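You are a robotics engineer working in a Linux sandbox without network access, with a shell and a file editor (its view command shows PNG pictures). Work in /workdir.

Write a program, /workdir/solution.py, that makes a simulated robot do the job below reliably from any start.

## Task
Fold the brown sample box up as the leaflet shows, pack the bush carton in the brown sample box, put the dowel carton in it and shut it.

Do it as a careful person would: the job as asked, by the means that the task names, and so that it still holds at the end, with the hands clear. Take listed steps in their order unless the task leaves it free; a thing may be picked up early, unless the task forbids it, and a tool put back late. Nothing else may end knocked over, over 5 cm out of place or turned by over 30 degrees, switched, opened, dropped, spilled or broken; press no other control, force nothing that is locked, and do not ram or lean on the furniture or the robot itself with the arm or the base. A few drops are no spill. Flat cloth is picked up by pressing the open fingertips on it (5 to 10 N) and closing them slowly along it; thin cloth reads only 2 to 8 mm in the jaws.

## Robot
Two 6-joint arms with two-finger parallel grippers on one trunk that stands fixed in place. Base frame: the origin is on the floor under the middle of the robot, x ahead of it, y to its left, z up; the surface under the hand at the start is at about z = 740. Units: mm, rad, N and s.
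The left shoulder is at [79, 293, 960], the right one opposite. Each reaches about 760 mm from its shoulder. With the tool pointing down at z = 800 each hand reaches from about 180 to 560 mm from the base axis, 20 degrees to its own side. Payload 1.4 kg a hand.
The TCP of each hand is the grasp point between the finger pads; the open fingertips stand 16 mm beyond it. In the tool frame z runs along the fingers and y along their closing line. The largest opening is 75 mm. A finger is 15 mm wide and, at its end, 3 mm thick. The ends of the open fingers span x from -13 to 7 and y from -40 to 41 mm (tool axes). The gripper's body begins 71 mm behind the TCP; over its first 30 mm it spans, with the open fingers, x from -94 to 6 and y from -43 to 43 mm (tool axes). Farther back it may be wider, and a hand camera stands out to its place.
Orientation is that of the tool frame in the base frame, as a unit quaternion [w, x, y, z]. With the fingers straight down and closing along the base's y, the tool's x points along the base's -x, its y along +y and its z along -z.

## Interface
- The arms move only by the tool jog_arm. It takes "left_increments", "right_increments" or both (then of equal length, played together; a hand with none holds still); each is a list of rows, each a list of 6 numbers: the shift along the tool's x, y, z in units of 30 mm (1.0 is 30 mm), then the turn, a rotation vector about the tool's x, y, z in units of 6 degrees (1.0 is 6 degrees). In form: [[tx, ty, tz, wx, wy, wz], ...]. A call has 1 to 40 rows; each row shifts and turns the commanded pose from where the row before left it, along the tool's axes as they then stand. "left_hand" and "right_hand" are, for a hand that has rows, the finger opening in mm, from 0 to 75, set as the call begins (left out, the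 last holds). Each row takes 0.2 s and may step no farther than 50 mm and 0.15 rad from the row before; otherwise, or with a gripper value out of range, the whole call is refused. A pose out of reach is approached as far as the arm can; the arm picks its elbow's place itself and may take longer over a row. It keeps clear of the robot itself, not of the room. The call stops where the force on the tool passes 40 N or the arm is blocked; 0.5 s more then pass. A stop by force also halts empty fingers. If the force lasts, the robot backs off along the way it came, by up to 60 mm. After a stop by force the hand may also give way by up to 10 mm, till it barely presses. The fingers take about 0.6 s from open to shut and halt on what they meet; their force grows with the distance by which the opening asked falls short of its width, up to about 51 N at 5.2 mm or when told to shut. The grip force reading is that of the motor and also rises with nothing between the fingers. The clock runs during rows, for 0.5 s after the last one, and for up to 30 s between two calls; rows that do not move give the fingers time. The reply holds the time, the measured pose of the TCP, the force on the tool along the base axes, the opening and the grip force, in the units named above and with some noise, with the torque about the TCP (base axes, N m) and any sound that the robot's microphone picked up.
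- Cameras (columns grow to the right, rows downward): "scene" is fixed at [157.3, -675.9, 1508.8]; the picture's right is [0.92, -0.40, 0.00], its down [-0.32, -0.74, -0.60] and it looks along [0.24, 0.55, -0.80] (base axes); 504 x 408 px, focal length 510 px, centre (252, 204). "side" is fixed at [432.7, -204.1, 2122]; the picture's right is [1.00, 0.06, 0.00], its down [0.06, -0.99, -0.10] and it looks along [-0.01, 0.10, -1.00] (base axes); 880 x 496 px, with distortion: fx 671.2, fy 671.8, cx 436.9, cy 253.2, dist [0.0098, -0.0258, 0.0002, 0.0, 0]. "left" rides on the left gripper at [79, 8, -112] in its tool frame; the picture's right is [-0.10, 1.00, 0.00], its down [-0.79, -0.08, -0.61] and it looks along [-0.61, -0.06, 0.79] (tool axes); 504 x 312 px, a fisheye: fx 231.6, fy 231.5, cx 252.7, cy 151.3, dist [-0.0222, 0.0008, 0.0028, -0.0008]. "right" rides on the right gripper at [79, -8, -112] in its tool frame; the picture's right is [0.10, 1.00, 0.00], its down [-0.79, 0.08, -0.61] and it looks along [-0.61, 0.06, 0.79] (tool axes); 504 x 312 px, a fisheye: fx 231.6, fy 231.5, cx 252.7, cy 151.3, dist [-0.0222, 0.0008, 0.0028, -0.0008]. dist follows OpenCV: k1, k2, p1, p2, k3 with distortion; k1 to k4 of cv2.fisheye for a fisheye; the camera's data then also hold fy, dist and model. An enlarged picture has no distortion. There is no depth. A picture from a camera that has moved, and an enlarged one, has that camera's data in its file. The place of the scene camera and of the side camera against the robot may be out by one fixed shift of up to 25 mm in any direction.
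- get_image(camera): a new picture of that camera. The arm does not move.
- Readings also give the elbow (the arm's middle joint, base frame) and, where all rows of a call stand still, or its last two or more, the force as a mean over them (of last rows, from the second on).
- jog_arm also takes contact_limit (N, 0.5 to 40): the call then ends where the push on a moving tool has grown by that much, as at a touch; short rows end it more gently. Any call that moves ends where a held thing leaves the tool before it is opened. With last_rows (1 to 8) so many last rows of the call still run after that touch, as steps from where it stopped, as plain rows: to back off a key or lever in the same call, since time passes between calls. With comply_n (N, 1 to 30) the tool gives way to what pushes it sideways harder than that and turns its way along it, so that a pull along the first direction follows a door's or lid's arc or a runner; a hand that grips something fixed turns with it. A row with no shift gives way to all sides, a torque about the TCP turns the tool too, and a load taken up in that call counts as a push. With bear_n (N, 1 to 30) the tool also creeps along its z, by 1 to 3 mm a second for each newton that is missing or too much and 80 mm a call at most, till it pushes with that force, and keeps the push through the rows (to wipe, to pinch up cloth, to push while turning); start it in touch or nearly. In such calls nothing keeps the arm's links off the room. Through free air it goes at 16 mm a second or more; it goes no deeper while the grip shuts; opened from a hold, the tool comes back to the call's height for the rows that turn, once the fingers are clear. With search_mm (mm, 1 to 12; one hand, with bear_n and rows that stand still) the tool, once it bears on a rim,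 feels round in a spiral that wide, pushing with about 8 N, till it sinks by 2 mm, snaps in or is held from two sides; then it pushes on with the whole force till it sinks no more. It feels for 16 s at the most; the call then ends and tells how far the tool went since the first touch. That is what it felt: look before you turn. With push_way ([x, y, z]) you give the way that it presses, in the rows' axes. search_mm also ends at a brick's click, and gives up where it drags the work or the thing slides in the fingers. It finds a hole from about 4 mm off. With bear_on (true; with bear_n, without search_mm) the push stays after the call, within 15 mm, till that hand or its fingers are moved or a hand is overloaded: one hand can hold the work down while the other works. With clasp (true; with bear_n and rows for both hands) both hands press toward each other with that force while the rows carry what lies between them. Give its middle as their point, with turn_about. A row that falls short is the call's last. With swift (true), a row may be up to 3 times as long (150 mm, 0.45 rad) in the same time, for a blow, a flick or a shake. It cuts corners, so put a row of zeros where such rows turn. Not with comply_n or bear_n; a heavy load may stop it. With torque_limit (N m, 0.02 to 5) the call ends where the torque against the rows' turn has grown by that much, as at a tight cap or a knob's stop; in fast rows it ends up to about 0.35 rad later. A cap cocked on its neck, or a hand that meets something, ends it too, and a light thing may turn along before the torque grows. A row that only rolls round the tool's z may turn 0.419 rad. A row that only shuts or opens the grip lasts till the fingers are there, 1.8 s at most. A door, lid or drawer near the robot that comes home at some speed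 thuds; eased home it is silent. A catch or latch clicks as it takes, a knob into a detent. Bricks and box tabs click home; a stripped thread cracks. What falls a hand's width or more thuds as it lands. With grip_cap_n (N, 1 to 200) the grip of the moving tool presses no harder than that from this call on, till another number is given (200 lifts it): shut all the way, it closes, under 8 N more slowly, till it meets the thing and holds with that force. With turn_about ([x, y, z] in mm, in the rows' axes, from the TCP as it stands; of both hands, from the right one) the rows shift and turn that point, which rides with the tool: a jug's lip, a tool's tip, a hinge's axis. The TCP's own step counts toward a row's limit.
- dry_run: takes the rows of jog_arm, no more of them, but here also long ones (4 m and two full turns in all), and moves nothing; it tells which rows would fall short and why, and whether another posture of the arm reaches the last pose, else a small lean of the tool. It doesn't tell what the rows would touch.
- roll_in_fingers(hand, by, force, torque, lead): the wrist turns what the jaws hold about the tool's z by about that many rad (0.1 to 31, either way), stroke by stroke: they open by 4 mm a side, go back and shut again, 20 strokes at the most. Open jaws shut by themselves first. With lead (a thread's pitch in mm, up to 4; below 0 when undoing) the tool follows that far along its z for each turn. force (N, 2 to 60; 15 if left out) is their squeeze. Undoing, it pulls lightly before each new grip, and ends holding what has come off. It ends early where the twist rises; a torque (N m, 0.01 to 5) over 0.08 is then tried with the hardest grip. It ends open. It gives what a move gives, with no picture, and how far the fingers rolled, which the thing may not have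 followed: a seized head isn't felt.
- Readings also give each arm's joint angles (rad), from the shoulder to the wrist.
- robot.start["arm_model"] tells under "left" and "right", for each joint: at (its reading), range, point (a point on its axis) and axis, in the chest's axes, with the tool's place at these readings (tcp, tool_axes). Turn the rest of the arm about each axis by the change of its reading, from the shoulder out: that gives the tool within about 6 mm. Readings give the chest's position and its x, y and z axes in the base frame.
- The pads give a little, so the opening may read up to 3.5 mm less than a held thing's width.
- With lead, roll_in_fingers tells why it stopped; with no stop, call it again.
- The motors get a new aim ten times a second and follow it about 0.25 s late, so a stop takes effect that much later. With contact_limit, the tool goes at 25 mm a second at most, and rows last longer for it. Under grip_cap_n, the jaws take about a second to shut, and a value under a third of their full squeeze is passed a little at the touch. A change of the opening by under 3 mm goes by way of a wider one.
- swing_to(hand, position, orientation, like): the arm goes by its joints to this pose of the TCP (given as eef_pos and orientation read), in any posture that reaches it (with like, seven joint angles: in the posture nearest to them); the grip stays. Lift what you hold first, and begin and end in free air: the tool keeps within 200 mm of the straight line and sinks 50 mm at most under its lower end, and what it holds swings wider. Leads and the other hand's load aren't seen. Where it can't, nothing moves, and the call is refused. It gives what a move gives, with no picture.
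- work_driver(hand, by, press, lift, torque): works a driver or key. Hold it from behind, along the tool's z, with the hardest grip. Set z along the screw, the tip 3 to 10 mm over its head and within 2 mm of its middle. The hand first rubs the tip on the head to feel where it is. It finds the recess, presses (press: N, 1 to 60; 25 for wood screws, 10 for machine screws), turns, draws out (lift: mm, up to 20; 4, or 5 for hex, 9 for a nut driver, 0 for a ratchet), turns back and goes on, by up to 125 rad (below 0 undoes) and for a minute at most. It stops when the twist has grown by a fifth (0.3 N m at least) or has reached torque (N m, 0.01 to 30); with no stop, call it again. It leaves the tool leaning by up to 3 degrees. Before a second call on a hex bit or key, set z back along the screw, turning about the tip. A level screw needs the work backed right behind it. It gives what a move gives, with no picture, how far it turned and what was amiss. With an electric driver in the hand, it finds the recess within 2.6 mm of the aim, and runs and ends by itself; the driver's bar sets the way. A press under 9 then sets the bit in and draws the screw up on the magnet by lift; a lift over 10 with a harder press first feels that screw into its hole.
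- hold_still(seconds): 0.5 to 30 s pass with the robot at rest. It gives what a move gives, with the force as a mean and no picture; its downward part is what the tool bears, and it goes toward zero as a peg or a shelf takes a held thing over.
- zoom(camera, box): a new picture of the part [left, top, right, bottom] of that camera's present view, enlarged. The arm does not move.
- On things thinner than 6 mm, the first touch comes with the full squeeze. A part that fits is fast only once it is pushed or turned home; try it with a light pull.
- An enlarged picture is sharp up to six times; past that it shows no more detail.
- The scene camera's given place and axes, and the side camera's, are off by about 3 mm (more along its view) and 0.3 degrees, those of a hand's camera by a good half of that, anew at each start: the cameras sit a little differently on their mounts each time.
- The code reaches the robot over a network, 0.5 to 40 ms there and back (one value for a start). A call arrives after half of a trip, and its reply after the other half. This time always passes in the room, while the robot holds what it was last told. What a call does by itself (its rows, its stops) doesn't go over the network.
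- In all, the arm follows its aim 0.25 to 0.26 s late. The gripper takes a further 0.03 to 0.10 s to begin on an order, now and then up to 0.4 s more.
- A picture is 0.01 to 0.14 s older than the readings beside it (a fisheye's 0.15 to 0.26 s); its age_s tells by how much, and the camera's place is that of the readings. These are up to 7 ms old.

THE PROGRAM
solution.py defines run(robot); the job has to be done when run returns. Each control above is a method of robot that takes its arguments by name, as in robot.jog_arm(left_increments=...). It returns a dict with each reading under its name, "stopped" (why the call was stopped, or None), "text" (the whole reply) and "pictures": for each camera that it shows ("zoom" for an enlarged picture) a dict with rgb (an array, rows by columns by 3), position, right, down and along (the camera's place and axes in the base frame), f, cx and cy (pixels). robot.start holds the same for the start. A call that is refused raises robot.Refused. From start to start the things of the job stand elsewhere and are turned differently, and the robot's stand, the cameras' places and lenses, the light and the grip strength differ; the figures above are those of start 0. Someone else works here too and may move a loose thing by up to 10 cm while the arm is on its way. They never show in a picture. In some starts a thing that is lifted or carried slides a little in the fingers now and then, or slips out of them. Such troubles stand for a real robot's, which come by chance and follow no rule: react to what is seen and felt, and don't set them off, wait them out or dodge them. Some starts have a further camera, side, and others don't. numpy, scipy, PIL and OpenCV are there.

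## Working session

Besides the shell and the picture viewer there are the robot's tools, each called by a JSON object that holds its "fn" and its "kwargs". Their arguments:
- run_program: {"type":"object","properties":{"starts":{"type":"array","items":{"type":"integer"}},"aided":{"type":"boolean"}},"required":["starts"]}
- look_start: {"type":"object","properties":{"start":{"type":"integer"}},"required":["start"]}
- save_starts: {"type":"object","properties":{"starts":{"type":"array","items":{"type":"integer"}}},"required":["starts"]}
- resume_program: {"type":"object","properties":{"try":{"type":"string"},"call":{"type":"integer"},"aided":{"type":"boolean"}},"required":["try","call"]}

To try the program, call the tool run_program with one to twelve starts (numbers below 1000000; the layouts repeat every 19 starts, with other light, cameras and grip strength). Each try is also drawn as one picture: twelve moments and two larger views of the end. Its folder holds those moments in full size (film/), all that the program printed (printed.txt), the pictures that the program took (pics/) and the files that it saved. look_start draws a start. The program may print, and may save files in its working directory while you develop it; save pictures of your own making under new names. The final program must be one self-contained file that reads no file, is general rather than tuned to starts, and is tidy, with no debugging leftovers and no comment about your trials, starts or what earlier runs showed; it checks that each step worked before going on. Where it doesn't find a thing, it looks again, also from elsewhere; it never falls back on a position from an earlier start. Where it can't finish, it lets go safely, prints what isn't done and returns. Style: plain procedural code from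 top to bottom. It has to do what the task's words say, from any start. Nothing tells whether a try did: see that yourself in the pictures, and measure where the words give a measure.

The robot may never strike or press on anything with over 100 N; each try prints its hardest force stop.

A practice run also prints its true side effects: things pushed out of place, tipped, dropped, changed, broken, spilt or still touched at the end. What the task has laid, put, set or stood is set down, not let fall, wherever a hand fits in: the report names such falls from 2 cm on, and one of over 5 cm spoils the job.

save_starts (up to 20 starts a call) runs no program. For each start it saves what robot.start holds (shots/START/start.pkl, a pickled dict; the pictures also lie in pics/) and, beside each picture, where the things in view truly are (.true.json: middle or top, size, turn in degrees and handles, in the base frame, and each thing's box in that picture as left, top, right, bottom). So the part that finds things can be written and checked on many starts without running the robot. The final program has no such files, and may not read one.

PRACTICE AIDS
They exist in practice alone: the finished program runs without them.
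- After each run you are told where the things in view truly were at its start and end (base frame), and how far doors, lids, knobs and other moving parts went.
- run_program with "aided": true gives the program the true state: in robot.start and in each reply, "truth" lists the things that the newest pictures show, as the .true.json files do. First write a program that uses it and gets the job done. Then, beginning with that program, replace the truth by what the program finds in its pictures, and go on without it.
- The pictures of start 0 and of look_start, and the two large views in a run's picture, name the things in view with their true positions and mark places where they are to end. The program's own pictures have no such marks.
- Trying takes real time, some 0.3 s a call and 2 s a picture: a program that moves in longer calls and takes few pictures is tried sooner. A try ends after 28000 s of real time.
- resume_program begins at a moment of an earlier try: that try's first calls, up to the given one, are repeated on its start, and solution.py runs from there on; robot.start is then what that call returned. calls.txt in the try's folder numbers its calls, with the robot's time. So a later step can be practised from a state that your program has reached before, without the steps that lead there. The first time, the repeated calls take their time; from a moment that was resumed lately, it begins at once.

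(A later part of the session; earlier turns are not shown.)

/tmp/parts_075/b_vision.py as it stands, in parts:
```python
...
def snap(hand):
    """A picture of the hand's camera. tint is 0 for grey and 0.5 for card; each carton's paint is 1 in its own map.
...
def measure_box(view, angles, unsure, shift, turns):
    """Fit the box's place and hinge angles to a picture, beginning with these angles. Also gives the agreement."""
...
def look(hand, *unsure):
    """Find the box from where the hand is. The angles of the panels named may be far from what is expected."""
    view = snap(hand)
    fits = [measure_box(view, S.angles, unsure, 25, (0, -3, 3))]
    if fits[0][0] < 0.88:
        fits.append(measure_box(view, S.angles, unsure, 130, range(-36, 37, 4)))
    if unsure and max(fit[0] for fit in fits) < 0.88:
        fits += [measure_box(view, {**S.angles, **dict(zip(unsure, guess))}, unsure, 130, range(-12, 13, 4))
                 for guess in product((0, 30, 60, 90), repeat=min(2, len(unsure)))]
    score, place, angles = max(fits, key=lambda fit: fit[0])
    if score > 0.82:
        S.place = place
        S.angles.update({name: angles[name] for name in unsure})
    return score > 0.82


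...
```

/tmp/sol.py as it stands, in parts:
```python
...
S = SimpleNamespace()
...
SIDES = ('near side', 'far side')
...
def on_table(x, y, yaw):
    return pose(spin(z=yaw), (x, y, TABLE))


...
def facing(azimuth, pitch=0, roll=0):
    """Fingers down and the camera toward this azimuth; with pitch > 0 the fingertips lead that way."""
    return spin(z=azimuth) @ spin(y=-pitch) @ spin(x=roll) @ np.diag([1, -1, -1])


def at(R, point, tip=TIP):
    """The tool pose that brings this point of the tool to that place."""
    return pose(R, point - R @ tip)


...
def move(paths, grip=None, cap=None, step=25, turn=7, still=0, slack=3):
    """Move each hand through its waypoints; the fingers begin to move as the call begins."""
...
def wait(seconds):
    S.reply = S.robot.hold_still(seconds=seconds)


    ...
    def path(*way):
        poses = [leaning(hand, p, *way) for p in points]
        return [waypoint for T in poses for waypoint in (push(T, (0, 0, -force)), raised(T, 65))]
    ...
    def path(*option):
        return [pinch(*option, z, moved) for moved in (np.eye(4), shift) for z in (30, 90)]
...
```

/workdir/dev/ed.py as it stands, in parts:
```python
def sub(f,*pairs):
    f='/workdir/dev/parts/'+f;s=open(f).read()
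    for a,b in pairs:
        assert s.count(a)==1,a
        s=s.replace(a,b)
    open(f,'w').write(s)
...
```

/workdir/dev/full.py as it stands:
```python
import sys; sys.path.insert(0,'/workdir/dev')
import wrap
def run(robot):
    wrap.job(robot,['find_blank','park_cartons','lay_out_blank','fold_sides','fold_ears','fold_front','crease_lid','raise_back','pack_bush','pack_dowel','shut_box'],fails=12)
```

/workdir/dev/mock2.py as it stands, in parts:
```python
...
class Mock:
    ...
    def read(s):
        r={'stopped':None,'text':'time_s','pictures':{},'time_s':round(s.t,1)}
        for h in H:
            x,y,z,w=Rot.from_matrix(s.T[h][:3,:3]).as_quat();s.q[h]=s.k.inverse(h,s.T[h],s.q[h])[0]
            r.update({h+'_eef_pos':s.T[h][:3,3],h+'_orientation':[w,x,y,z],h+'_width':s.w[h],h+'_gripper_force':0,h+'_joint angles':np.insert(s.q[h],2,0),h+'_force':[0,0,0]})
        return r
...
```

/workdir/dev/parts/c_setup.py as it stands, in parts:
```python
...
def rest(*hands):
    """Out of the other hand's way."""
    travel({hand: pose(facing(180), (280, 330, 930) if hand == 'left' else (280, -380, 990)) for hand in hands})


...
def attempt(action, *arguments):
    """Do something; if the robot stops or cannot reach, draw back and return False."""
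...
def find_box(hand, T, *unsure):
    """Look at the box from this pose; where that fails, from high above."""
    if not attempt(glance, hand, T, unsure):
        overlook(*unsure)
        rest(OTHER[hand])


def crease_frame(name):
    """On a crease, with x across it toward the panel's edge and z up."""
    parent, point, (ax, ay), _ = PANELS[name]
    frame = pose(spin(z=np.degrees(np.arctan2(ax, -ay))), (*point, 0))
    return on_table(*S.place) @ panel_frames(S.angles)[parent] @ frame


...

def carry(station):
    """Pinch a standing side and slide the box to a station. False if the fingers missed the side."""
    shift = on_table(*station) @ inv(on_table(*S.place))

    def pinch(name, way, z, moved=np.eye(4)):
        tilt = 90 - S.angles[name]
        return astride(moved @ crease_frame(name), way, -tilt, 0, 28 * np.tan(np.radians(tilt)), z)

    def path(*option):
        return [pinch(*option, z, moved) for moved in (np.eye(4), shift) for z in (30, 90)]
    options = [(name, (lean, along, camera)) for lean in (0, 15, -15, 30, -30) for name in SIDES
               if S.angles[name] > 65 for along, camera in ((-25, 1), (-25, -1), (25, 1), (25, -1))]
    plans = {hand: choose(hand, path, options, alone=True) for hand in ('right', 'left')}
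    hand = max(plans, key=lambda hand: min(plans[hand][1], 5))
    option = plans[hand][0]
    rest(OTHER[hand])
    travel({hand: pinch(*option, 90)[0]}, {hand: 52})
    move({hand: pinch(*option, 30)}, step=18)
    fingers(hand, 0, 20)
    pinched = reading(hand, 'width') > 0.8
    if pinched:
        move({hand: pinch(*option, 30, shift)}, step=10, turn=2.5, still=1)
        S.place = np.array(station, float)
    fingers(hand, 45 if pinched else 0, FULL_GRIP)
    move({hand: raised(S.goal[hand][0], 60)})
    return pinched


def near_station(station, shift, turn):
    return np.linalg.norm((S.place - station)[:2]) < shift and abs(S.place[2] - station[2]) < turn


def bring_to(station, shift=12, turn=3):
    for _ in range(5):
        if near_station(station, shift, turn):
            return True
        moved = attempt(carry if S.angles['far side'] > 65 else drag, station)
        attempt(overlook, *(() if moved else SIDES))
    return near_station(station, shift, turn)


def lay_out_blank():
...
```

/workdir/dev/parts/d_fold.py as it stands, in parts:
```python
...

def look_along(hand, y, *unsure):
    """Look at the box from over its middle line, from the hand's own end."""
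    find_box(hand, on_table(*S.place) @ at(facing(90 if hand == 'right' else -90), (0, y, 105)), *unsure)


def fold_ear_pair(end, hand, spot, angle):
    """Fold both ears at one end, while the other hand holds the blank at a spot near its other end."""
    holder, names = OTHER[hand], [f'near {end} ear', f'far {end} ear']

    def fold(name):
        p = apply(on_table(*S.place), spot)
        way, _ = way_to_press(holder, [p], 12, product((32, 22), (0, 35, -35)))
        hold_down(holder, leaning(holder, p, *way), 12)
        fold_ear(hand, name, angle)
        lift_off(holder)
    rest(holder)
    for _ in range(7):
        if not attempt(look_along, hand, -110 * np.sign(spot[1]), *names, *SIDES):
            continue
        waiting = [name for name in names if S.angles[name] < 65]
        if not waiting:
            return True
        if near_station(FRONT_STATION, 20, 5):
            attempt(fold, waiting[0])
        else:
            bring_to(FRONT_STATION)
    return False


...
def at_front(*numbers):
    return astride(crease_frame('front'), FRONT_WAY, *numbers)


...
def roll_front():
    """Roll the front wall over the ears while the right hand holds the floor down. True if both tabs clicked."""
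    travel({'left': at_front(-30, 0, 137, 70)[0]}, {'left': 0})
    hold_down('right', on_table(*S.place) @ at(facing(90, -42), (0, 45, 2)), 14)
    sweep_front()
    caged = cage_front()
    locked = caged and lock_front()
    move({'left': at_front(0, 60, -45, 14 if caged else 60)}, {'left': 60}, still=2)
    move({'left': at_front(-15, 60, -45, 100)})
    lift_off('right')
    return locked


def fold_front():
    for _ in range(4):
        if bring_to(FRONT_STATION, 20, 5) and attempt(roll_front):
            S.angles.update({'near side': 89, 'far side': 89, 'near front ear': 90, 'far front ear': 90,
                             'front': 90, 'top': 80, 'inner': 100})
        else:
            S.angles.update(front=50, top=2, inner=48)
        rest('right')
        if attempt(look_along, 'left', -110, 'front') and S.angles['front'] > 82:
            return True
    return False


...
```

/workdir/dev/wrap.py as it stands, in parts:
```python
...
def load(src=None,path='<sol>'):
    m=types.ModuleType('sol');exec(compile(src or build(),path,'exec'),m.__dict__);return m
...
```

```bash
cd /workdir/runs; for f in 082_*; do echo "$f: $(cat $f/printed.txt | cut -c1-110 | tr '\n' '|')"; done; cd ../dev; python3 - <<'E'
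import sys;sys.path.insert(0,'/workdir/dev')
import pickle,numpy as np,wrap,glob
for f in sorted(glob.glob('/workdir/runs/07[5]_*/dev.pkl')+glob.glob('/workdir/runs/08[06]_*/dev.pkl')):
    d=pickle.load(open(f,'rb'))
    for e in d['log']:
        s=e['r'].get('stopped')
        if s and 'left the tool' not in s: print(f.split('/')[-2],e['n'],[x for x in e['stack'] if x not in('attempt','move','play')][-3:],s[:70])
E
```

```text
082_start38: The box is folded, packed and shut.|
082_start39: lift: stopped in row 2 (right hand): the force on the tool passed its limit at 40 N (the readings are from aft|The box is folded, packed and shut.|
082_start40: lift: stopped in row 2 (right hand): the force on the tool passed its limit at 40 N (the readings are from aft|lift: stopped in row 1 (right hand): the force on the tool passed its limit at 40 N (the readings are from aft|The box is folded, packed and shut.|
082_start41: The box is folded, packed and shut.|
082_start43: drag: stopped in row 10 (right hand): the force on the tool passed its limit at 40 N (the readings are from af|lift: stopped in row 2 (right hand): the force on the tool passed its limit at 40 N (the readings are from aft|The box is folded, packed and shut.|
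082_start45: The box is folded, packed and shut.|
082_start46: bend: a row fell short|bend: a row fell short|bend: a row fell short|bend: a row fell short|The box is folded, packed and shut.|
082_start53: The box is folded, packed and shut.|
082_start54: lift: stopped in row 2 (right hand): the force on the tool passed its limit at 40 N (the readings are from aft|lift: stopped in row 2 (right hand): the force on the tool passed its limit at 40 N (the readings are from aft|lift: stopped in row 2 (right hand): the force on the tool passed its limit at 40 N (the readings are from aft|The box is folded, packed and shut.|
082_start55: lift: stopped in row 2 (right hand): the force on the tool passed its limit at 47 N (the readings are from aft|inspect: the right hand cannot reach its goal|could not draw back: a row fell short|could not draw back: a row fell short|lift: stopped in row 2 (right hand): the force on the tool passed its limit at 48 N (the readings are from aft|The box is folded, packed and shut.|
082_start56: drag: stopped in row 6 (right hand): the force on the tool passed its limit at 40 N (the readings are from aft|The box is folded, packed and shut.|
082_start61: The box is folded, packed and shut.|
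075_start18 47 ['bring_to', 'drag', 'slide'] stopped in row 7 (right hand): the force on the tool passed its limit 
075_start18 115 ['fold_sides', 'raise_panel', 'lift'] stopped in row 2 (right hand): the force on the tool passed its limit 
075_start18 433 ['crease_lid', 'raise_panel', 'lift'] stopped in row 2 (right hand): the force on the tool passed its limit 
075_start3 434 ['raise_panel', 'lift', 'fingers'] stopped in row 1 (right hand): the force on the tool passed its limit 
075_start3 453 ['crease_lid', 'raise_panel', 'lift'] stopped in row 1 (right hand): the force on the tool passed its limit 
080_start31 76 ['fold_sides', 'raise_panel', 'lift'] stopped in row 3 (right hand): the force on the tool passed its limit 
080_start31 413 ['crease_lid', 'raise_panel', 'lift'] stopped in row 3 (right hand): the arm was blocked (hand on something 
080_start32 122 ['fold_sides', 'raise_panel', 'lift'] stopped in row 2 (right hand): the force on the tool passed its limit 
080_start32 455 ['crease_lid', 'raise_panel', 'lift'] stopped in row 2 (right hand): the force on the tool passed its limit 
080_start32 465 ['raise_panel', 'lift', 'fingers'] stopped in row 1 (right hand): the force on the tool passed its limit 
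080_start32 475 ['raise_panel', 'lift', 'fingers'] stopped in row 1 (right hand): the force on the tool passed its limit 
080_start32 487 ['raise_panel', 'lift', 'fingers'] stopped in row 1 (right hand): the force on the tool passed its limit 
080_start33 433 ['crease_lid', 'raise_panel', 'lift'] stopped in row 4 (right hand): the arm was blocked (hand on something 
086_start55 226 ['bring_to', 'carry', 'travel'] stopped in row 24 (right hand): the force on the tool passed its limit
086_start55 227 ['raise_panel', 'bring_to', 'retreat'] stopped in row 1 (right hand): the force on the tool passed its limit 
086_start55 230 ['raise_panel', 'bring_to', 'retreat'] stopped in row 2 (right hand): the force on the tool passed its limit 
086_start55 232 ['raise_panel', 'bring_to', 'retreat'] stopped in row 5 (right hand): the force on the tool passed its limit 
086_start55 256 ['bring_to', 'carry', 'travel'] stopped in row 28 (right hand): the force on the tool passed its limit
086_start55 259 ['raise_panel', 'bring_to', 'retreat'] stopped in row 2 (right hand): the force on the tool passed its limit 
086_start55 261 ['raise_panel', 'bring_to', 'retreat'] stopped in row 5 (right hand): the force on the tool passed its limit 
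```

```bash
cd /workdir/dev; python3 - <<'E'
import sys;sys.path.insert(0,'/workdir/dev')
import pickle,numpy as np,wrap,glob
for f in sorted(glob.glob('/workdir/runs/075_*18/dev.pkl')+glob.glob('/workdir/runs/075_*t3/dev.pkl')+glob.glob('/workdir/runs/080_*3[123]/dev.pkl')):
    d=pickle.load(open(f,'rb'));side=d['hist'][max(d['hist'])]['side'];cur=[];print(f.split('/')[-2])
    for e in d['log']:
        if 'lift' in e['stack']:
            h='left' if any(k.startswith('left') for k in e['args']) else 'right' if any(k.startswith('right') for k in e['args']) else h
            F=np.array(e['r'][h+'_force']);s=e['r'].get('stopped') or ''
            cur.append((e['n'],f"{np.linalg.norm(F):.0f}"+('!' if 'limit' in s or 'blocked' in s else ''),e['stack'][[i for i,x in enumerate(e['stack']) if x=='attempt'][0]+1],F,e['r'][h+'_eef_pos']))
        elif cur:
            if any('!' in c[1] for c in cur) or max(float(c[1]) for c in cur)>33:
                k=int(np.argmax([np.linalg.norm(c[3]) for c in cur]))
                print('  ',cur[0][0],cur[0][2][:6],' '.join(c[1] for c in cur[:13]),cur[k][3].round(),np.round(cur[k][4]))
            cur=[]
E
```

```text
075_start18
   108 fold_s 7 2 6 18 16 16 21 1! [ 4.  2. 20.] [452. -67. 755.]
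   418 crease 5 1 4 18 15 16 16 20 7 2 24 24 26 [-8. -2. 25.] [ 428. -256.  772.]
075_start3
   428 crease 5 2 6 18 17 17 3! [-2.  0. 18.] [ 472. -255.  756.]
   440 crease 3 2 6 17 16 16 20 21 20 21 21 19 18 [ 7. -1. 20.] [ 465. -250.  758.]
080_start31
   66 fold_s 9 5 7 19 15 15 16 16 20 20 1! [ 7.  2. 19.] [461. -64. 760.]
   403 crease 5 2 6 17 16 16 19 20 19 1 1! [ 8. -0. 18.] [ 450. -254.  757.]
080_start32
   107 fold_s 7 8 8 20 18 17 18 20 19 7 1 24 26 [-4. -2. 26.] [450. -61. 763.]
   448 crease 2 1 5 18 17 20 25 1! [-9.  0. 23.] [ 279. -243.  762.]
   461 crease 1 4 3 17 4! [ 2. -2. 17.] [ 275. -243.  754.]
   471 crease 4 3 3 19 2! [ 1. -1. 19.] [ 278. -235.  754.]
   482 crease 2 0 5 20 19 2! [ 2. -1. 20.] [ 273. -244.  754.]
080_start33
   424 crease 6 2 5 17 16 15 18 19 19 3! [ 9. -1. 17.] [ 458. -258.  758.]
```

```bash
cd /workdir/dev; cat ed.py; python3 - <<'E'
import re
def sub(f,a,b):
    f='/workdir/dev/parts/'+f;s=open(f).read();assert s.count(a)==1,(f,a,s.count(a));open(f,'w').write(s.replace(a,b))
sub('b_vision.py','''    """Find the box from where the hand is. The angles of the panels named may be far from what is expected."""
    view = snap(hand)
    fits = [measure_box(view, S.angles, unsure, 25, (0, -3, 3))]
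    if fits[0][0] < 0.88:
        fits.append(measure_box(view, S.angles, unsure, 130, range(-36, 37, 4)))
''','''    """Find the box from where the hand is. The angles of the panels named may be far from what is expected.
    A picture that does not fit at once is taken again, since the arm may not have been at rest."""
    near, wide = (25, (0, -3, 3)), (130, range(-36, 37, 4))
    fits = [measure_box(snap(hand), S.angles, unsure, *near)]
    if fits[0][0] < 0.88:
        wait(0.5)
        view = snap(hand)
        fits = [measure_box(view, S.angles, unsure, *scope) for scope in (near, wide)]
''')
sub('c_setup.py','''def carry(station):
    """Pinch a standing side and slide the box to a station. False if the fingers missed the side."""''','''def carry(station, sides):
    """Pinch one of these standing sides and slide the box to a station. False if the fingers missed the side."""''')
sub('c_setup.py','''way, -tilt, 0, 28 * np.tan(np.radians(tilt)), z)''','''way, -min(tilt, 10), 0, 28 * np.tan(np.radians(tilt)), z)''')
sub('c_setup.py','''for lean in (0, 15, -15, 30, -30) for name in SIDES
               if S.angles[name] > 65 for along, camera in ((-25, 1), (-25, -1), (25, 1), (25, -1))]''','''for lean in (0, 15, -15, 30, -30) for name in sides
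               for along, camera in ((-25, 1), (-25, -1), (25, 1), (25, -1))]''')
sub('c_setup.py','''def bring_to(station, shift=12, turn=3):
    for _ in range(5):
        if near_station(station, shift, turn):
            return True
        moved = attempt(carry if S.angles['far side'] > 65 else drag, station)
''','''def bring_to(station, shift=12, turn=3):
    """Carry the box by a side that stands within easy reach; failing that, drag it while its front lies flat."""
    moved = True
    for _ in range(5):
        if near_station(station, shift, turn):
            return True
        sides = [name for name in SIDES if S.angles[name] > 60 and crease_frame(name)[0, 3] < 505]
        moved = attempt(carry, station, sides) if sides and moved or S.angles['inner'] else attempt(drag, station)
''')
sub('d_fold.py','''    move({'left': at_front(-15, 60, -45, 100)})
''','''    move({'left': at_front(-15, 60, -45, 135)})
''')
sub('d_fold.py','''def look_along(hand, y, *unsure):
    """Look at the box from over its middle line, from the hand's own end."""
    find_box(hand, on_table(*S.place) @ at(facing(90 if hand == 'right' else -90), (0, y, 105)), *unsure)
''','''def look_along(hand, y, z, *unsure):
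    """Look at the box from over its middle line, from the hand's own end."""
    find_box(hand, on_table(*S.place) @ at(facing(90 if hand == 'right' else -90), (0, y, z)), *unsure)
''')
sub('d_fold.py','''-110 * np.sign(spot[1]), *names, *SIDES)''','''-110 * np.sign(spot[1]), 105, *names, *SIDES)''')
sub('d_fold.py','''attempt(look_along, 'left', -110, 'front')''','''attempt(look_along, 'left', -110, 125, 'front')''')
E
sed -n 1,60p mock3.py
```

```text
def sub(f,*pairs):
    f='/workdir/dev/parts/'+f;s=open(f).read()
    for a,b in pairs:
        assert s.count(a)==1,a
        s=s.replace(a,b)
    open(f,'w').write(s)
def cut(f,a,b):
    s=open('/workdir/dev/parts/'+f).read();return s[s.index(a):s.index(b)]
"""kinematic mock with faked vision: python3 mock3.py START step,step [place] [angles]"""
import sys,os,json,glob,numpy as np,traceback
sys.path.insert(0,'/workdir/dev')
import wrap,mock2
i=int(sys.argv[1]);steps=sys.argv[2].split(',');os.chdir('/tmp')
R=mock2.Mock(i);m,P=wrap.setup(R);S=m.S;wrap.instrument(m,P);P.verbose=True;m.begin(P)
p=np.load('/workdir/dev/true_poses.npy')[i];side=-1 if abs(p[2])<1 else 1;m.load_arms(side)
S.place=np.array([p[0],side*p[1],(np.degrees(p[2]) if side>0 else 180-np.degrees(p[2]))%360]);S.sets=[];S.cartons={}
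for f in glob.glob(f'/workdir/shots/{i}/pics/*.true.json'):
    d=json.load(open(f))
    S.cartons.update({k:v[:3] for k,v in wrap.truth(d if isinstance(d,list) else d['things'],side)[2].items()})
if len(sys.argv)>3: S.place=np.array(eval(sys.argv[3]),float);S.cartons={'bush':np.array([310,250,0.]),'dowel':np.array([420,250,0.])}
if len(sys.argv)>4: S.angles.update(eval(sys.argv[4]))
m.look=lambda h,*u:True
m.find_carton=lambda v,name,*a:S.cartons[name].copy()
m.holding=lambda h:bool(S.held[h])
m.sightings=lambda V,p:[(v,0,0) for v in V]
m.calibrate=lambda s:S.place
play=m.play
def pl(ways,o,sl):
    rows=m.plan_rows(ways,sl);w=(999,)
    for k,row in rows:
        q={h:row[h][2] if h in row else S.joints[h] for h in m.HANDS};(a,ra),(b,rb)=(m.spheres(h,q[h]) for h in m.HANDS)
        w=min(w,((np.linalg.norm(a[:,None]-b,axis=2)-ra[:,None]-rb).min()-25,'other'))
        for h in row:
            c,r=m.spheres(h,m.inverse(h,row[h][1],q[h])[0]);c0,_=m.spheres(h,q[h])
            w=min(w,(np.min((c[:,0]-r)[abs(c[:,2]-830)<40+r],initial=999)-185,'body',h),((c0[:,2]-r).min()-742,'table',h),(200*min(*(q[h]-S.arm[h].low),*(S.arm[h].high-q[h]))-5,'joint',h))
    w=min([w]+[(m.span(h,m.apply(row[h][1],m.CAMERA))-100,'shoulder',h) for k,row in rows for h in row])
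    if w[0]<0: print('  TIGHT',P.n+1,round(w[0]),w[1:],[f.name for f in traceback.extract_stack() if f.filename.endswith('sol.py')][-4:-1])
    return play(ways,o,sl)
m.play=pl
for n in os.environ.get('TRACE','').split(','):
    if n:
        def mk(f):
            def g(*a,**k):
                print('  ',f.__name__,[x.round() if isinstance(x,np.ndarray) and x.size<5 else x for x in a if not callable(x) and np.size(x)<5]);return f(*a,**k)
            g.__name__=f.__name__;return g
        setattr(m,n,mk(getattr(m,n)))
m.cage_front=(lambda f:lambda:f() or True)(m.cage_front)
rf=m.roll_front
def roll_front(): rf();return True
m.roll_front=roll_front
rd=m.reading
def reading(h,n):
    who=traceback.extract_stack()[-2].name
    return 3 if (n=='width' and who in('lift_lid','carry')) else 9 if (n=='width' and who=='lock_front') else 10 if n=='gripper_force' else rd(h,n)
m.reading=reading
lt=m.left_tip
def left_tip(o):
    return m.apply(m.inv(m.on_table(*S.place))@S.goal['left'][0],(0,o,16))[1:]
m.left_tip=left_tip
m.rest(*m.HANDS)
for s in steps: print(i,s,m.attempt(getattr(m,s)),'t',round(R.t),'calls',P.n,S.place.round())
```

```bash
cd /workdir/dev; for i in 8 17 15; do python3 mock3.py $i fold_ears,fold_front,crease_lid "(392,-25,175)" "{'near side':82,'far side':82}" 2>&1 | grep -v "choose" | tail -8; done; python3 - <<'E' > /tmp/m3.py
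s=open('/workdir/dev/mock3.py').read()
print(s.replace("for s in steps:","m.near=lambda:m.bring_to(m.NEAR_SIDE_STATION)\nfor s in steps:"))
E
TRACE=carry,drag python3 /tmp/m3.py 17 near "(435,-16,175)" "{'near side':25,'far side':66}"; TRACE=carry,drag python3 /tmp/m3.py 17 near "(410,-46,175)" "{'near side':25,'far side':66}";  TRACE=carry,drag python3 /tmp/m3.py 17 near "(335,-35,180)" "{'far side':82}"
cp full.py ../solution.py
```

```text
8 fold_ears True t 177 calls 79 [362. -25. 177.]
8 fold_front True t 290 calls 128 [362. -25. 177.]
  TIGHT 183 -4 ('body', 'right') ['raise_panel', 'attempt', 'lift']
8 crease_lid True t 504 calls 255 [372.  -8. 177.]
17 fold_ears True t 177 calls 79 [362. -25. 177.]
17 fold_front True t 290 calls 128 [362. -25. 177.]
  TIGHT 183 -5 ('body', 'right') ['raise_panel', 'attempt', 'lift']
17 crease_lid True t 504 calls 255 [372.  -8. 177.]
15 fold_ears True t 177 calls 79 [362. -25. 177.]
15 fold_front True t 289 calls 128 [362. -25. 177.]
  TIGHT 183 -4 ('body', 'right') ['raise_panel', 'attempt', 'lift']
15 crease_lid True t 504 calls 255 [372.  -8. 177.]
   drag [(392, -25, 175)]
   carry [(392, -25, 175), ['far side']]
17 near True t 30 calls 18 [392. -25. 175.]
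   carry [(392, -25, 175), ['far side']]
17 near True t 15 calls 10 [392. -25. 175.]
   carry [(392, -25, 175), ['far side']]
17 near True t 15 calls 10 [392. -25. 175.]
```

{"fn": "run_program", "kwargs": {"starts": [55,46,63,66,67,68,69,70,71,72,62,58], "aided": true}}

```text
start 55: the program ran to its end; ended at 1574 s after 912 calls; force stops 1, the hardest at 46 N; side effects: none; picture: runs/087_start55/film.png
truly, at the start (base frame, mm): brown sample box middle [346.0, -152.0, 741.0], turned -156.0 degrees; bush carton middle [570.0, 213.0, 748.0], turned -19.0 degrees; brown sample box inside top [346.0, -153.0, 743.0], turned -156.0 degrees; dowel carton middle [610.0, 92.0, 748.0], turned -178.0 degrees; brown sample box back wall middle [388.0, -247.0, 741.0], turned to -0.0 degrees (shut 90.0, open 0.0); brown sample box right side middle [237.0, -200.0, 741.0], turned to -0.0 degrees (shut 90.0, open 0.0); brown sample box right back ear middle [279.0, -294.0, 741.0], turned to 0.0 degrees (shut 90.0, open 0.0); brown sample box left side middle [455.0, -103.0, 741.0], turned to -0.0 degrees (shut 90.0, open 0.0); brown sample box front wall middle [303.0, -56.0, 741.0], turned to -0.0 degrees (shut 90.0, open 0.0); brown sample box left back ear middle [496.0, -197.0, 741.0], turned to 0.0 degrees (shut 90.0, open 0.0); brown sample box lid middle [428.0, -337.0, 741.0], turned to 0.0 degrees (shut 90.0, open 0.0); brown sample box wall top middle [291.0, -28.0, 741.0], turned to -0.0 degrees (shut 90.0, open 0.0); brown sample box right front ear middle [195.0, -106.0, 741.0], turned to -0.0 degrees (shut 90.0, open 0.0); brown sample box left front ear middle [413.0, -9.0, 741.0], turned to -0.0 degrees (shut 90.0, open 0.0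); brown sample box right lid wing middle [331.0, -384.0, 741.0], turned to 0.0 degrees (shut 90.0, open 0.0); brown sample box inner wall middle [279.0, 0.0, 741.0], turned to -0.0 degrees (shut 90.0, open 0.0)
truly, at the end (base frame, mm): brown sample box middle [384.0, -6.0, 741.0], turned 175.0 degrees; bush carton middle [417.0, -7.0, 751.0], turned -95.0 degrees; brown sample box inside top [384.0, -8.0, 743.0], turned 175.0 degrees; dowel carton middle [349.0, -3.0, 751.0], turned 85.0 degrees; brown sample box wall top middle [390.0, 67.0, 797.0], turned to 79.6 degrees (shut 90.0, open 0.0); brown sample box front wall middle [390.0, 71.0, 769.0], turned to 89.6 degrees (shut 90.0, open 0.0); brown sample box inner wall middle [390.0, 63.0, 771.0], turned to 99.6 degrees (shut 90.0, open 0.0); brown sample box lid flap middle [390.0, 59.0, 767.0], turned to 86.5 degrees (shut 90.0, open 0.0); brown sample box right front ear middle [328.0, 72.0, 769.0], turned to 89.6 degrees (shut 90.0, open 0.0); brown sample box left front ear middle [452.0, 62.0, 769.0], turned to 89.6 degrees (shut 90.0, open 0.0); brown sample box lid middle [384.0, -12.0, 793.0], turned to 93.5 degrees (shut 90.0, open 0.0); brown sample box right lid wing middle [297.0, -3.0, 772.0], turned to 88.1 degrees (shut 90.0, open 0.0); brown sample box left lid wing middle [472.0, -17.0, 772.0], turned to 88.1 degrees (shut 90.0, open 0.0); brown sample box right side middle [293.0, 1.0, 769.0], turned to 89.6 degrees (shut 90.0, open 0.0); brown sample box left side middle [476.0, -13.0, 769.0], turned to 89.6 degrees (shut 90.0, open 0.0); brown sample box back wall middle [378.0, -83.0, 769.0], turned to 89.0 degrees (shut 90.0, open 0.0)
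truly, parts that move: brown sample box back wall turns from 90 (shut) to 0 (open) degrees: -0 at the start, -1.8 to 90.4 on the way, 89 at the end; brown sample box right side turns from 90 (shut) to 0 (open) degrees: -0 at the start, -0 to 136 on the way, 89.6 at the end; brown sample box right back ear turns from 90 (shut) to 0 (open) degrees: 0 at the start, -3 to 151.3 on the way, 89.5 at the end; brown sample box left side turns from 90 (shut) to 0 (open) degrees: -0 at the start, -0 to 137.5 on the way, 89.6 at the end; brown sample box front wall turns from 90 (shut) to 0 (open) degrees: -0 at the start, -3 to 93.4 on the way, 89.6 at the end; brown sample box left back ear turns from 90 (shut) to 0 (open) degrees: 0 at the start, -4.2 to 152.5 on the way, 89.5 at the end; brown sample box lid turns from 90 (shut) to 0 (open) degrees: 0 at the start, -1.4 to 93.5 on the way, 93.5 at the end; brown sample box wall top turns from 90 (shut) to 0 (open) degrees: -0 at the start, -0.8 to 81.3 on the way, 79.6 at the end
== find_blank True call 12 t8 [ 346 -152  204]
== park_cartons True call 50 t63 [ 346 -152  204]
== lay_out_blank True call 80 t103 [330 -55 185]
== fold_sides True call 226 t352 [413 -37 172]
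== fold_ears True call 351 t600 [370 -34 176]
  [408] ['roll_front', 'lock_front'] heard: click, click
== fold_front True call 415 t766 [372 -33 175]
  [514] ['attempt', 'lift'] stopped in row 3 (right hand): the force on the tool passed its limit at 46 N (the readings are from after the stop); the commanded pose is now the measured one
lift: stopped in row 3 (right hand): the force on the tool passed its limit at 46 N (the readings are from after the stop); the commanded pose is now the measured one
== crease_lid True call 822 t1409 [385  -3 176]
== raise_back True call 850 t1473 [385  -3 176]
== pack_bush True call 865 t1493 [385  -3 176]
== pack_dowel True call 880 t1514 [385  -3 176]
== shut_box True call 912 t1574 [384  -6 176]
wall 1687 near side:90 far side:90 near front ear:90 far front ear:90 front:90 top:80 inner:100 back:89 lid:94 near wing:88 far wing:88 flap:86

start 46: the program ran to its end; ended at 1244 s after 706 calls; force stops 0; side effects: none; picture: runs/087_start46/film.png
truly, at the start (base frame, mm): brown sample box middle [356.0, -63.0, 741.0], turned -163.0 degrees; bush carton middle [461.0, 337.0, 748.0], turned 80.0 degrees; brown sample box inside top [356.0, -65.0, 743.0], turned -163.0 degrees; dowel carton middle [468.0, 195.0, 748.0], turned -1.0 degrees; brown sample box lid flap middle [441.0, -349.0, 741.0], turned to 0.0 degrees (shut 90.0, open 0.0); brown sample box inner wall middle [308.0, 95.0, 741.0], turned to -0.0 degrees (shut 90.0, open 0.0); brown sample box right lid wing middle [311.0, -292.0, 741.0], turned to 0.0 degrees (shut 90.0, open 0.0); brown sample box wall top middle [317.0, 66.0, 741.0], turned to -0.0 degrees (shut 90.0, open 0.0); brown sample box front wall middle [326.0, 36.0,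 741.0], turned to -0.0 degrees (shut 90.0, open 0.0); brown sample box left front ear middle [440.0, 69.0, 741.0], turned to -0.0 degrees (shut 90.0, open 0.0); brown sample box lid middle [414.0, -258.0, 741.0], turned to 0.0 degrees (shut 90.0, open 0.0); brown sample box right front ear middle [212.0, 1.0, 741.0], turned to -0.0 degrees (shut 90.0, open 0.0); brown sample box right back ear middle [271.0, -196.0, 741.0], turned to 0.0 degrees (shut 90.0, open 0.0); brown sample box left lid wing middle [518.0, -231.0, 741.0], turned to 0.0 degrees (shut 90.0, open 0.0); brown sample box left side middle [470.0, -29.0, 741.0], turned to -0.0 degrees (shut 90.0, open 0.0); brown sample box back wall middle [386.0, -163.0, 741.0], turned to -0.0 degrees (shut 90.0, open 0.0)
truly, at the end (base frame, mm): brown sample box middle [378.0, -9.0, 741.0], turned 177.0 degrees; bush carton middle [413.0, -7.0, 751.0], turned -93.0 degrees; brown sample box inside top [378.0, -11.0, 743.0], turned 177.0 degrees; brown sample box wall top middle [381.0, 64.0, 797.0], turned to 78.2 degrees (shut 90.0, open 0.0); brown sample box front wall middle [382.0, 68.0, 769.0], turned to 89.6 degrees (shut 90.0, open 0.0); brown sample box inner wall middle [381.0, 61.0, 771.0], turned to 100.9 degrees (shut 90.0, open 0.0); brown sample box lid flap middle [381.0, 57.0, 767.0], turned to 87.0 degrees (shut 90.0, open 0.0); brown sample box right front ear middle [319.0, 67.0, 769.0], turned to 89.6 degrees (shut 90.0, open 0.0); brown sample box left front ear middle [444.0, 61.0, 769.0], turned to 89.6 degrees (shut 90.0, open 0.0); brown sample box lid middle [377.0, -15.0, 793.0], turned to 93.1 degrees (shut 90.0, open 0.0); brown sample box right lid wing middle [291.0, -8.0,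 772.0], turned to 91.4 degrees (shut 90.0, open 0.0); brown sample box right side middle [286.0, -4.0, 769.0], turned to 89.6 degrees (shut 90.0, open 0.0); brown sample box left lid wing middle [465.0, -17.0, 772.0], turned to 88.1 degrees (shut 90.0, open 0.0); brown sample box left side middle [469.0, -14.0, 769.0], turned to 89.6 degrees (shut 90.0, open 0.0); brown sample box back wall middle [374.0, -86.0, 769.0], turned to 89.6 degrees (shut 90.0, open 0.0); brown sample box right back ear middle [312.0, -79.0, 769.0], turned to 89.6 degrees (shut 90.0, open 0.0)
truly, parts that move: brown sample box lid flap turns from 90 (shut) to 0 (open) degrees: 0 at the start, 0 to 112.3 on the way, 87 at the end; brown sample box inner wall turns from 90 (shut) to 0 (open) degrees: -0 at the start, -0.1 to 125.4 on the way, 100.9 at the end; brown sample box right lid wing turns from 90 (shut) to 0 (open) degrees: 0 at the start, 0 to 154.6 on the way, 91.4 at the end; brown sample box wall top turns from 90 (shut) to 0 (open) degrees: -0 at the start, -0.5 to 80.6 on the way, 78.2 at the end; brown sample box front wall turns from 90 (shut) to 0 (open) degrees: -0 at the start, -1.2 to 91.3 on the way, 89.6 at the end; brown sample box left front ear turns from 90 (shut) to 0 (open) degrees: -0 at the start, -12.9 to 136.8 on the way, 89.6 at the end; brown sample box lid turns from 90 (shut) to 0 (open) degrees: 0 at the start, -1.8 to 93.1 on the way, 93.1 at the end; brown sample box right front ear turns from 90 (shut) to 0 (open) degrees: -0 at the start, -10.8 to 136.2 on the way, 89.6 at the end
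== find_blank True call 12 t9 [356 -63 197]
== park_cartons True call 42 t44 [356 -63 197]
== lay_out_blank True call 72 t81 [337 -36 184]
== fold_sides True call 222 t343 [395 -15 176]
== fold_ears True call 330 t557 [365 -20 177]
  [360] ['roll_front', 'lock_front'] heard: click, click
== fold_front True call 367 t648 [366 -19 177]
== crease_lid True call 590 t1022 [377  -7 177]
== raise_back True call 618 t1086 [377  -7 177]
== pack_bush True call 659 t1161 [377  -7 177]
== pack_dowel True call 674 t1183 [377  -7 177]
== shut_box True call 706 t1244 [378  -9 177]
wall 1334 near side:90 far side:90 near front ear:90 far front ear:90 front:90 top:78 inner:101 back:90 lid:93 near wing:91 far wing:88 flap:87

start 63: the program ran to its end; ended at 1268 s after 741 calls; force stops 0; side effects: none; picture: runs/087_start63/film.png
truly, at the start (base frame, mm): brown sample box middle [452.0, -60.0, 741.0], turned 153.0 degrees; bush carton middle [542.0, 210.0, 748.0], turned 35.0 degrees; brown sample box inside top [452.0, -61.0, 743.0], turned 153.0 degrees; dowel carton middle [517.0, 302.0, 748.0], turned -172.0 degrees; brown sample box lid flap middle [315.0, -324.0, 741.0], turned to 0.0 degrees (shut 90.0, open 0.0); brown sample box left lid wing middle [453.0, -293.0, 741.0], turned to 0.0 degrees (shut 90.0, open 0.0); brown sample box lid middle [359.0, -240.0, 741.0], turned to 0.0 degrees (shut 90.0, open 0.0); brown sample box right lid wing middle [261.0, -193.0, 741.0], turned to 0.0 degrees (shut 90.0, open 0.0); brown sample box left back ear middle [511.0, -205.0, 741.0], turned to 0.0 degrees (shut 90.0, open 0.0); brown sample box back wall middle [404.0, -152.0, 741.0], turned to -0.0 degrees (shut 90.0, open 0.0); brown sample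 box right back ear middle [299.0, -96.0, 741.0], turned to 0.0 degrees (shut 90.0, open 0.0)
truly, at the end (base frame, mm): brown sample box middle [377.0, -15.0, 741.0], turned 176.0 degrees; bush carton middle [410.0, -17.0, 751.0], turned -93.0 degrees; brown sample box inside top [377.0, -16.0, 743.0], turned 176.0 degrees; dowel carton middle [342.0, -8.0, 751.0], turned 86.0 degrees; brown sample box wall top middle [381.0, 59.0, 797.0], turned to 81.3 degrees (shut 90.0, open 0.0); brown sample box front wall middle [382.0, 62.0, 769.0], turned to 89.6 degrees (shut 90.0, open 0.0); brown sample box inner wall middle [381.0, 55.0, 770.0], turned to 97.9 degrees (shut 90.0, open 0.0); brown sample box lid flap middle [381.0, 51.0, 767.0], turned to 86.2 degrees (shut 90.0, open 0.0); brown sample box right front ear middle [319.0, 62.0, 769.0], turned to 89.6 degrees (shut 90.0, open 0.0); brown sample box left front ear middle [444.0, 55.0, 769.0], turned to 89.6 degrees (shut 90.0, open 0.0); brown sample box lid middle [376.0, -21.0, 793.0], turned to 93.8 degrees (shut 90.0, open 0.0); brown sample box right lid wing middle [291.0, -13.0, 772.0], turned to 93.5 degrees (shut 90.0, open 0.0); brown sample box right side middle [285.0, -9.0, 769.0], turned to 89.6 degrees (shut 90.0, open 0.0); brown sample box left lid wing middle [464.0, -24.0, 772.0], turned to 88.1 degrees (shut 90.0, open 0.0); brown sample box left side middle [468.0, -20.0, 769.0], turned to 89.6 degrees (shut 90.0, open 0.0); brown sample box back wall middle [372.0, -92.0, 769.0], turned to 88.7 degrees (shut 90.0, open 0.0)
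truly, parts that move: brown sample box lid flap turns from 90 (shut) to 0 (open) degrees: 0 at the start, 0 to 112.9 on the way, 86.2 at the end; brown sample box left lid wing turns from 90 (shut) to 0 (open) degrees: 0 at the start, 0 to 151.2 on the way, 88.1 at the end; brown sample box lid turns from 90 (shut) to 0 (open) degrees: 0 at the start, -0.7 to 93.8 on the way, 93.8 at the end; brown sample box right lid wing turns from 90 (shut) to 0 (open) degrees: 0 at the start, 0 to 158.2 on the way, 93.5 at the end; brown sample box left back ear turns from 90 (shut) to 0 (open) degrees: 0 at the start, -12.7 to 153.5 on the way, 89.8 at the end; brown sample box back wall turns from 90 (shut) to 0 (open) degrees: -0 at the start, -1.1 to 90.4 on the way, 88.7 at the end; brown sample box right back ear turns from 90 (shut) to 0 (open) degrees: 0 at the start, -7.4 to 150.1 on the way, 89.5 at the end; brown sample box right front ear turns from 90 (shut) to 0 (open) degrees: -0 at the start, -7.2 to 136.3 on the way, 89.6 at the end
== find_blank True call 12 t9 [452 -60 152]
== park_cartons True call 32 t41 [452 -60 152]
== lay_out_blank True call 104 t156 [350 -40 176]
== fold_sides True call 274 t427 [410 -29 175]
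== fold_ears True call 381 t639 [372 -26 177]
  [411] ['roll_front', 'lock_front'] heard: click, click
== fold_front True call 418 t730 [372 -26 177]
== crease_lid True call 651 t1104 [376 -11 177]
== raise_back True call 679 t1168 [377 -11 177]
== pack_bush True call 694 t1188 [377 -11 177]
== pack_dowel True call 709 t1208 [377 -11 177]
== shut_box True call 741 t1268 [377 -15 176]
wall 1391 near side:90 far side:90 near front ear:90 far front ear:90 front:90 top:81 inner:98 back:89 lid:94 near wing:94 far wing:88 flap:86

start 66: the program ran to its end; ended at 1170 s after 682 calls; force stops 0; side effects: none; picture: runs/087_start66/film.png
truly, at the start (base frame, mm): brown sample box middle [319.0, -74.0, 741.0], turned 158.0 degrees; bush carton middle [435.0, 225.0, 748.0], turned -29.0 degrees; brown sample box inside top [318.0, -76.0, 743.0], turned 158.0 degrees; dowel carton middle [587.0, 306.0, 748.0], turned -99.0 degrees; brown sample box right side middle [209.0, -30.0, 741.0], turned to -0.0 degrees (shut 90.0, open 0.0); brown sample box back wall middle [280.0, -171.0, 741.0], turned to -0.0 degrees (shut 90.0, open 0.0); brown sample box right back ear middle [170.0, -125.0, 741.0], turned to 0.0 degrees (shut 90.0, open 0.0); brown sample box front wall middle [358.0, 22.0, 741.0], turned to -0.0 degrees (shut 90.0, open 0.0); brown sample box right front ear middle [247.0, 65.0, 741.0], turned to -0.0 degrees (shut 90.0, open 0.0); brown sample box wall top middle [370.0, 51.0, 741.0], turned to -0.0 degrees (shut 90.0, open 0.0); brown sample box left side middle [429.0, -119.0, 741.0], turned to -0.0 degrees (shut 90.0, open 0.0); brown sample box left back ear middle [391.0, -214.0, 741.0], turned to 0.0 degrees (shut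 90.0, open 0.0); brown sample box lid middle [242.0, -263.0, 741.0], turned to -0.0 degrees (shut 90.0, open 0.0); brown sample box inner wall middle [381.0, 79.0, 741.0], turned to -0.0 degrees (shut 90.0, open 0.0); brown sample box right lid wing middle [141.0, -225.0, 741.0], turned to 0.0 degrees (shut 90.0, open 0.0); brown sample box left front ear middle [468.0, -24.0, 741.0], turned to -0.0 degrees (shut 90.0, open 0.0)
truly, at the end (base frame, mm): brown sample box middle [378.0, -16.0, 741.0], turned 177.0 degrees; bush carton middle [412.0, -15.0, 751.0], turned -94.0 degrees; brown sample box inside top [378.0, -18.0, 743.0], turned 177.0 degrees; dowel carton middle [344.0, -10.0, 751.0], turned 85.0 degrees; brown sample box wall top middle [383.0, 57.0, 797.0], turned to 80.0 degrees (shut 90.0, open 0.0); brown sample box front wall middle [383.0, 60.0, 769.0], turned to 89.6 degrees (shut 90.0, open 0.0); brown sample box inner wall middle [382.0, 53.0, 771.0], turned to 99.1 degrees (shut 90.0, open 0.0); brown sample box lid flap middle [382.0, 50.0, 767.0], turned to 87.2 degrees (shut 90.0, open 0.0); brown sample box right front ear middle [320.0, 61.0, 769.0], turned to 89.6 degrees (shut 90.0, open 0.0); brown sample box left front ear middle [445.0, 53.0, 769.0], turned to 89.6 degrees (shut 90.0, open 0.0); brown sample box lid middle [378.0, -21.0, 793.0], turned to 92.9 degrees (shut 90.0, open 0.0); brown sample box right lid wing middle [292.0, -14.0, 772.0], turned to 91.0 degrees (shut 90.0, open 0.0); brown sample box left lid wing middle [466.0, -24.0, 772.0], turned to 88.2 degrees (shut 90.0, open 0.0); brown sample box right side middle [287.0, -11.0, 769.0], turned to 89.5 degrees (shut 90.0, open 0.0); brown sample box left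 side middle [470.0, -22.0, 769.0], turned to 89.6 degrees (shut 90.0, open 0.0); brown sample box back wall middle [374.0, -93.0, 769.0], turned to 89.7 degrees (shut 90.0, open 0.0)
truly, parts that move: brown sample box right side turns from 90 (shut) to 0 (open) degrees: -0 at the start, -0 to 140.4 on the way, 89.5 at the end; brown sample box back wall turns from 90 (shut) to 0 (open) degrees: -0 at the start, -1.3 to 90.4 on the way, 89.7 at the end; brown sample box right back ear turns from 90 (shut) to 0 (open) degrees: 0 at the start, -8.9 to 150.3 on the way, 89.6 at the end; brown sample box front wall turns from 90 (shut) to 0 (open) degrees: -0 at the start, -1 to 91.5 on the way, 89.6 at the end; brown sample box right front ear turns from 90 (shut) to 0 (open) degrees: -0 at the start, -8.7 to 136.2 on the way, 89.6 at the end; brown sample box wall top turns from 90 (shut) to 0 (open) degrees: -0 at the start, -0.5 to 82.1 on the way, 80 at the end; brown sample box left side turns from 90 (shut) to 0 (open) degrees: -0 at the start, -0 to 141.8 on the way, 89.6 at the end; brown sample box left back ear turns from 90 (shut) to 0 (open) degrees: 0 at the start, -11.9 to 153.1 on the way, 89.7 at the end
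== find_blank True call 12 t9 [319 -74 158]
== park_cartons True call 33 t38 [319 -74 158]
== lay_out_blank True call 72 t92 [341 -44 176]
== fold_sides True call 224 t324 [402 -27 175]
== fold_ears True call 327 t532 [371 -27 176]
  [359] ['roll_front', 'lock_front'] heard: click, click
== fold_front True call 366 t627 [371 -26 176]
== crease_lid True call 592 t996 [378 -12 177]
== raise_back True call 620 t1061 [378 -13 177]
== pack_bush True call 635 t1081 [378 -13 177]
== pack_dowel True call 650 t1109 [378 -13 177]
== shut_box True call 682 t1170 [378 -16 177]
wall 1288 near side:90 far side:90 near front ear:90 far front ear:90 front:90 top:80 inner:99 back:90 lid:93 near wing:91 far wing:88 flap:87

start 67: the program ran to its end; ended at 1168 s after 666 calls; force stops 0; side effects: none; picture: runs/087_start67/film.png
truly, at the start (base frame, mm): brown sample box middle [472.0, -41.0, 741.0], turned -177.0 degrees; bush carton middle [472.0, 280.0, 748.0], turned -159.0 degrees; brown sample box inside top [472.0, -42.0, 743.0], turned -177.0 degrees; dowel carton middle [574.0, 402.0, 748.0], turned -167.0 degrees; brown sample box lid flap middle [487.0, -338.0, 741.0], turned to 0.0 degrees (shut 90.0, open 0.0); brown sample box right lid wing middle [374.0, -252.0, 741.0], turned to 0.0 degrees (shut 90.0, open 0.0); brown sample box lid middle [482.0, -244.0, 741.0], turned to 0.0 degrees (shut 90.0, open 0.0); brown sample box right back ear middle [358.0, -149.0, 741.0], turned to 0.0 degrees (shut 90.0, open 0.0); brown sample box left lid wing middle [590.0, -242.0, 741.0], turned to 0.0 degrees (shut 90.0, open 0.0); brown sample box back wall middle [477.0, -145.0, 741.0], turned to -0.0 degrees (shut 90.0, open 0.0); brown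 sample box left back ear middle [596.0, -137.0, 741.0], turned to 0.0 degrees (shut 90.0, open 0.0)
truly, at the end (base frame, mm): brown sample box middle [376.0, -12.0, 741.0], turned 177.0 degrees; bush carton middle [407.0, -13.0, 751.0], turned 87.0 degrees; brown sample box inside top [376.0, -14.0, 743.0], turned 177.0 degrees; dowel carton middle [339.0, -8.0, 751.0], turned 87.0 degrees; brown sample box wall top middle [380.0, 61.0, 797.0], turned to 77.6 degrees (shut 90.0, open 0.0); brown sample box front wall middle [380.0, 65.0, 769.0], turned to 89.6 degrees (shut 90.0, open 0.0); brown sample box inner wall middle [380.0, 58.0, 771.0], turned to 101.5 degrees (shut 90.0, open 0.0); brown sample box lid flap middle [379.0, 53.0, 768.0], turned to 86.0 degrees (shut 90.0, open 0.0); brown sample box right front ear middle [318.0, 64.0, 769.0], turned to 89.6 degrees (shut 90.0, open 0.0); brown sample box left front ear middle [442.0, 59.0, 769.0], turned to 89.6 degrees (shut 90.0, open 0.0); brown sample box lid middle [376.0, -19.0, 794.0], turned to 93.9 degrees (shut 90.0, open 0.0); brown sample box right lid wing middle [290.0, -12.0, 773.0], turned to 90.5 degrees (shut 90.0, open 0.0); brown sample box right side middle [285.0, -8.0, 769.0], turned to 89.6 degrees (shut 90.0, open 0.0); brown sample box left lid wing middle [464.0, -20.0, 773.0], turned to 88.2 degrees (shut 90.0, open 0.0); brown sample box left side middle [468.0, -16.0, 769.0], turned to 89.6 degrees (shut 90.0, open 0.0); brown sample box back wall middle [373.0, -89.0, 769.0], turned to 88.2 degrees (shut 90.0, open 0.0)
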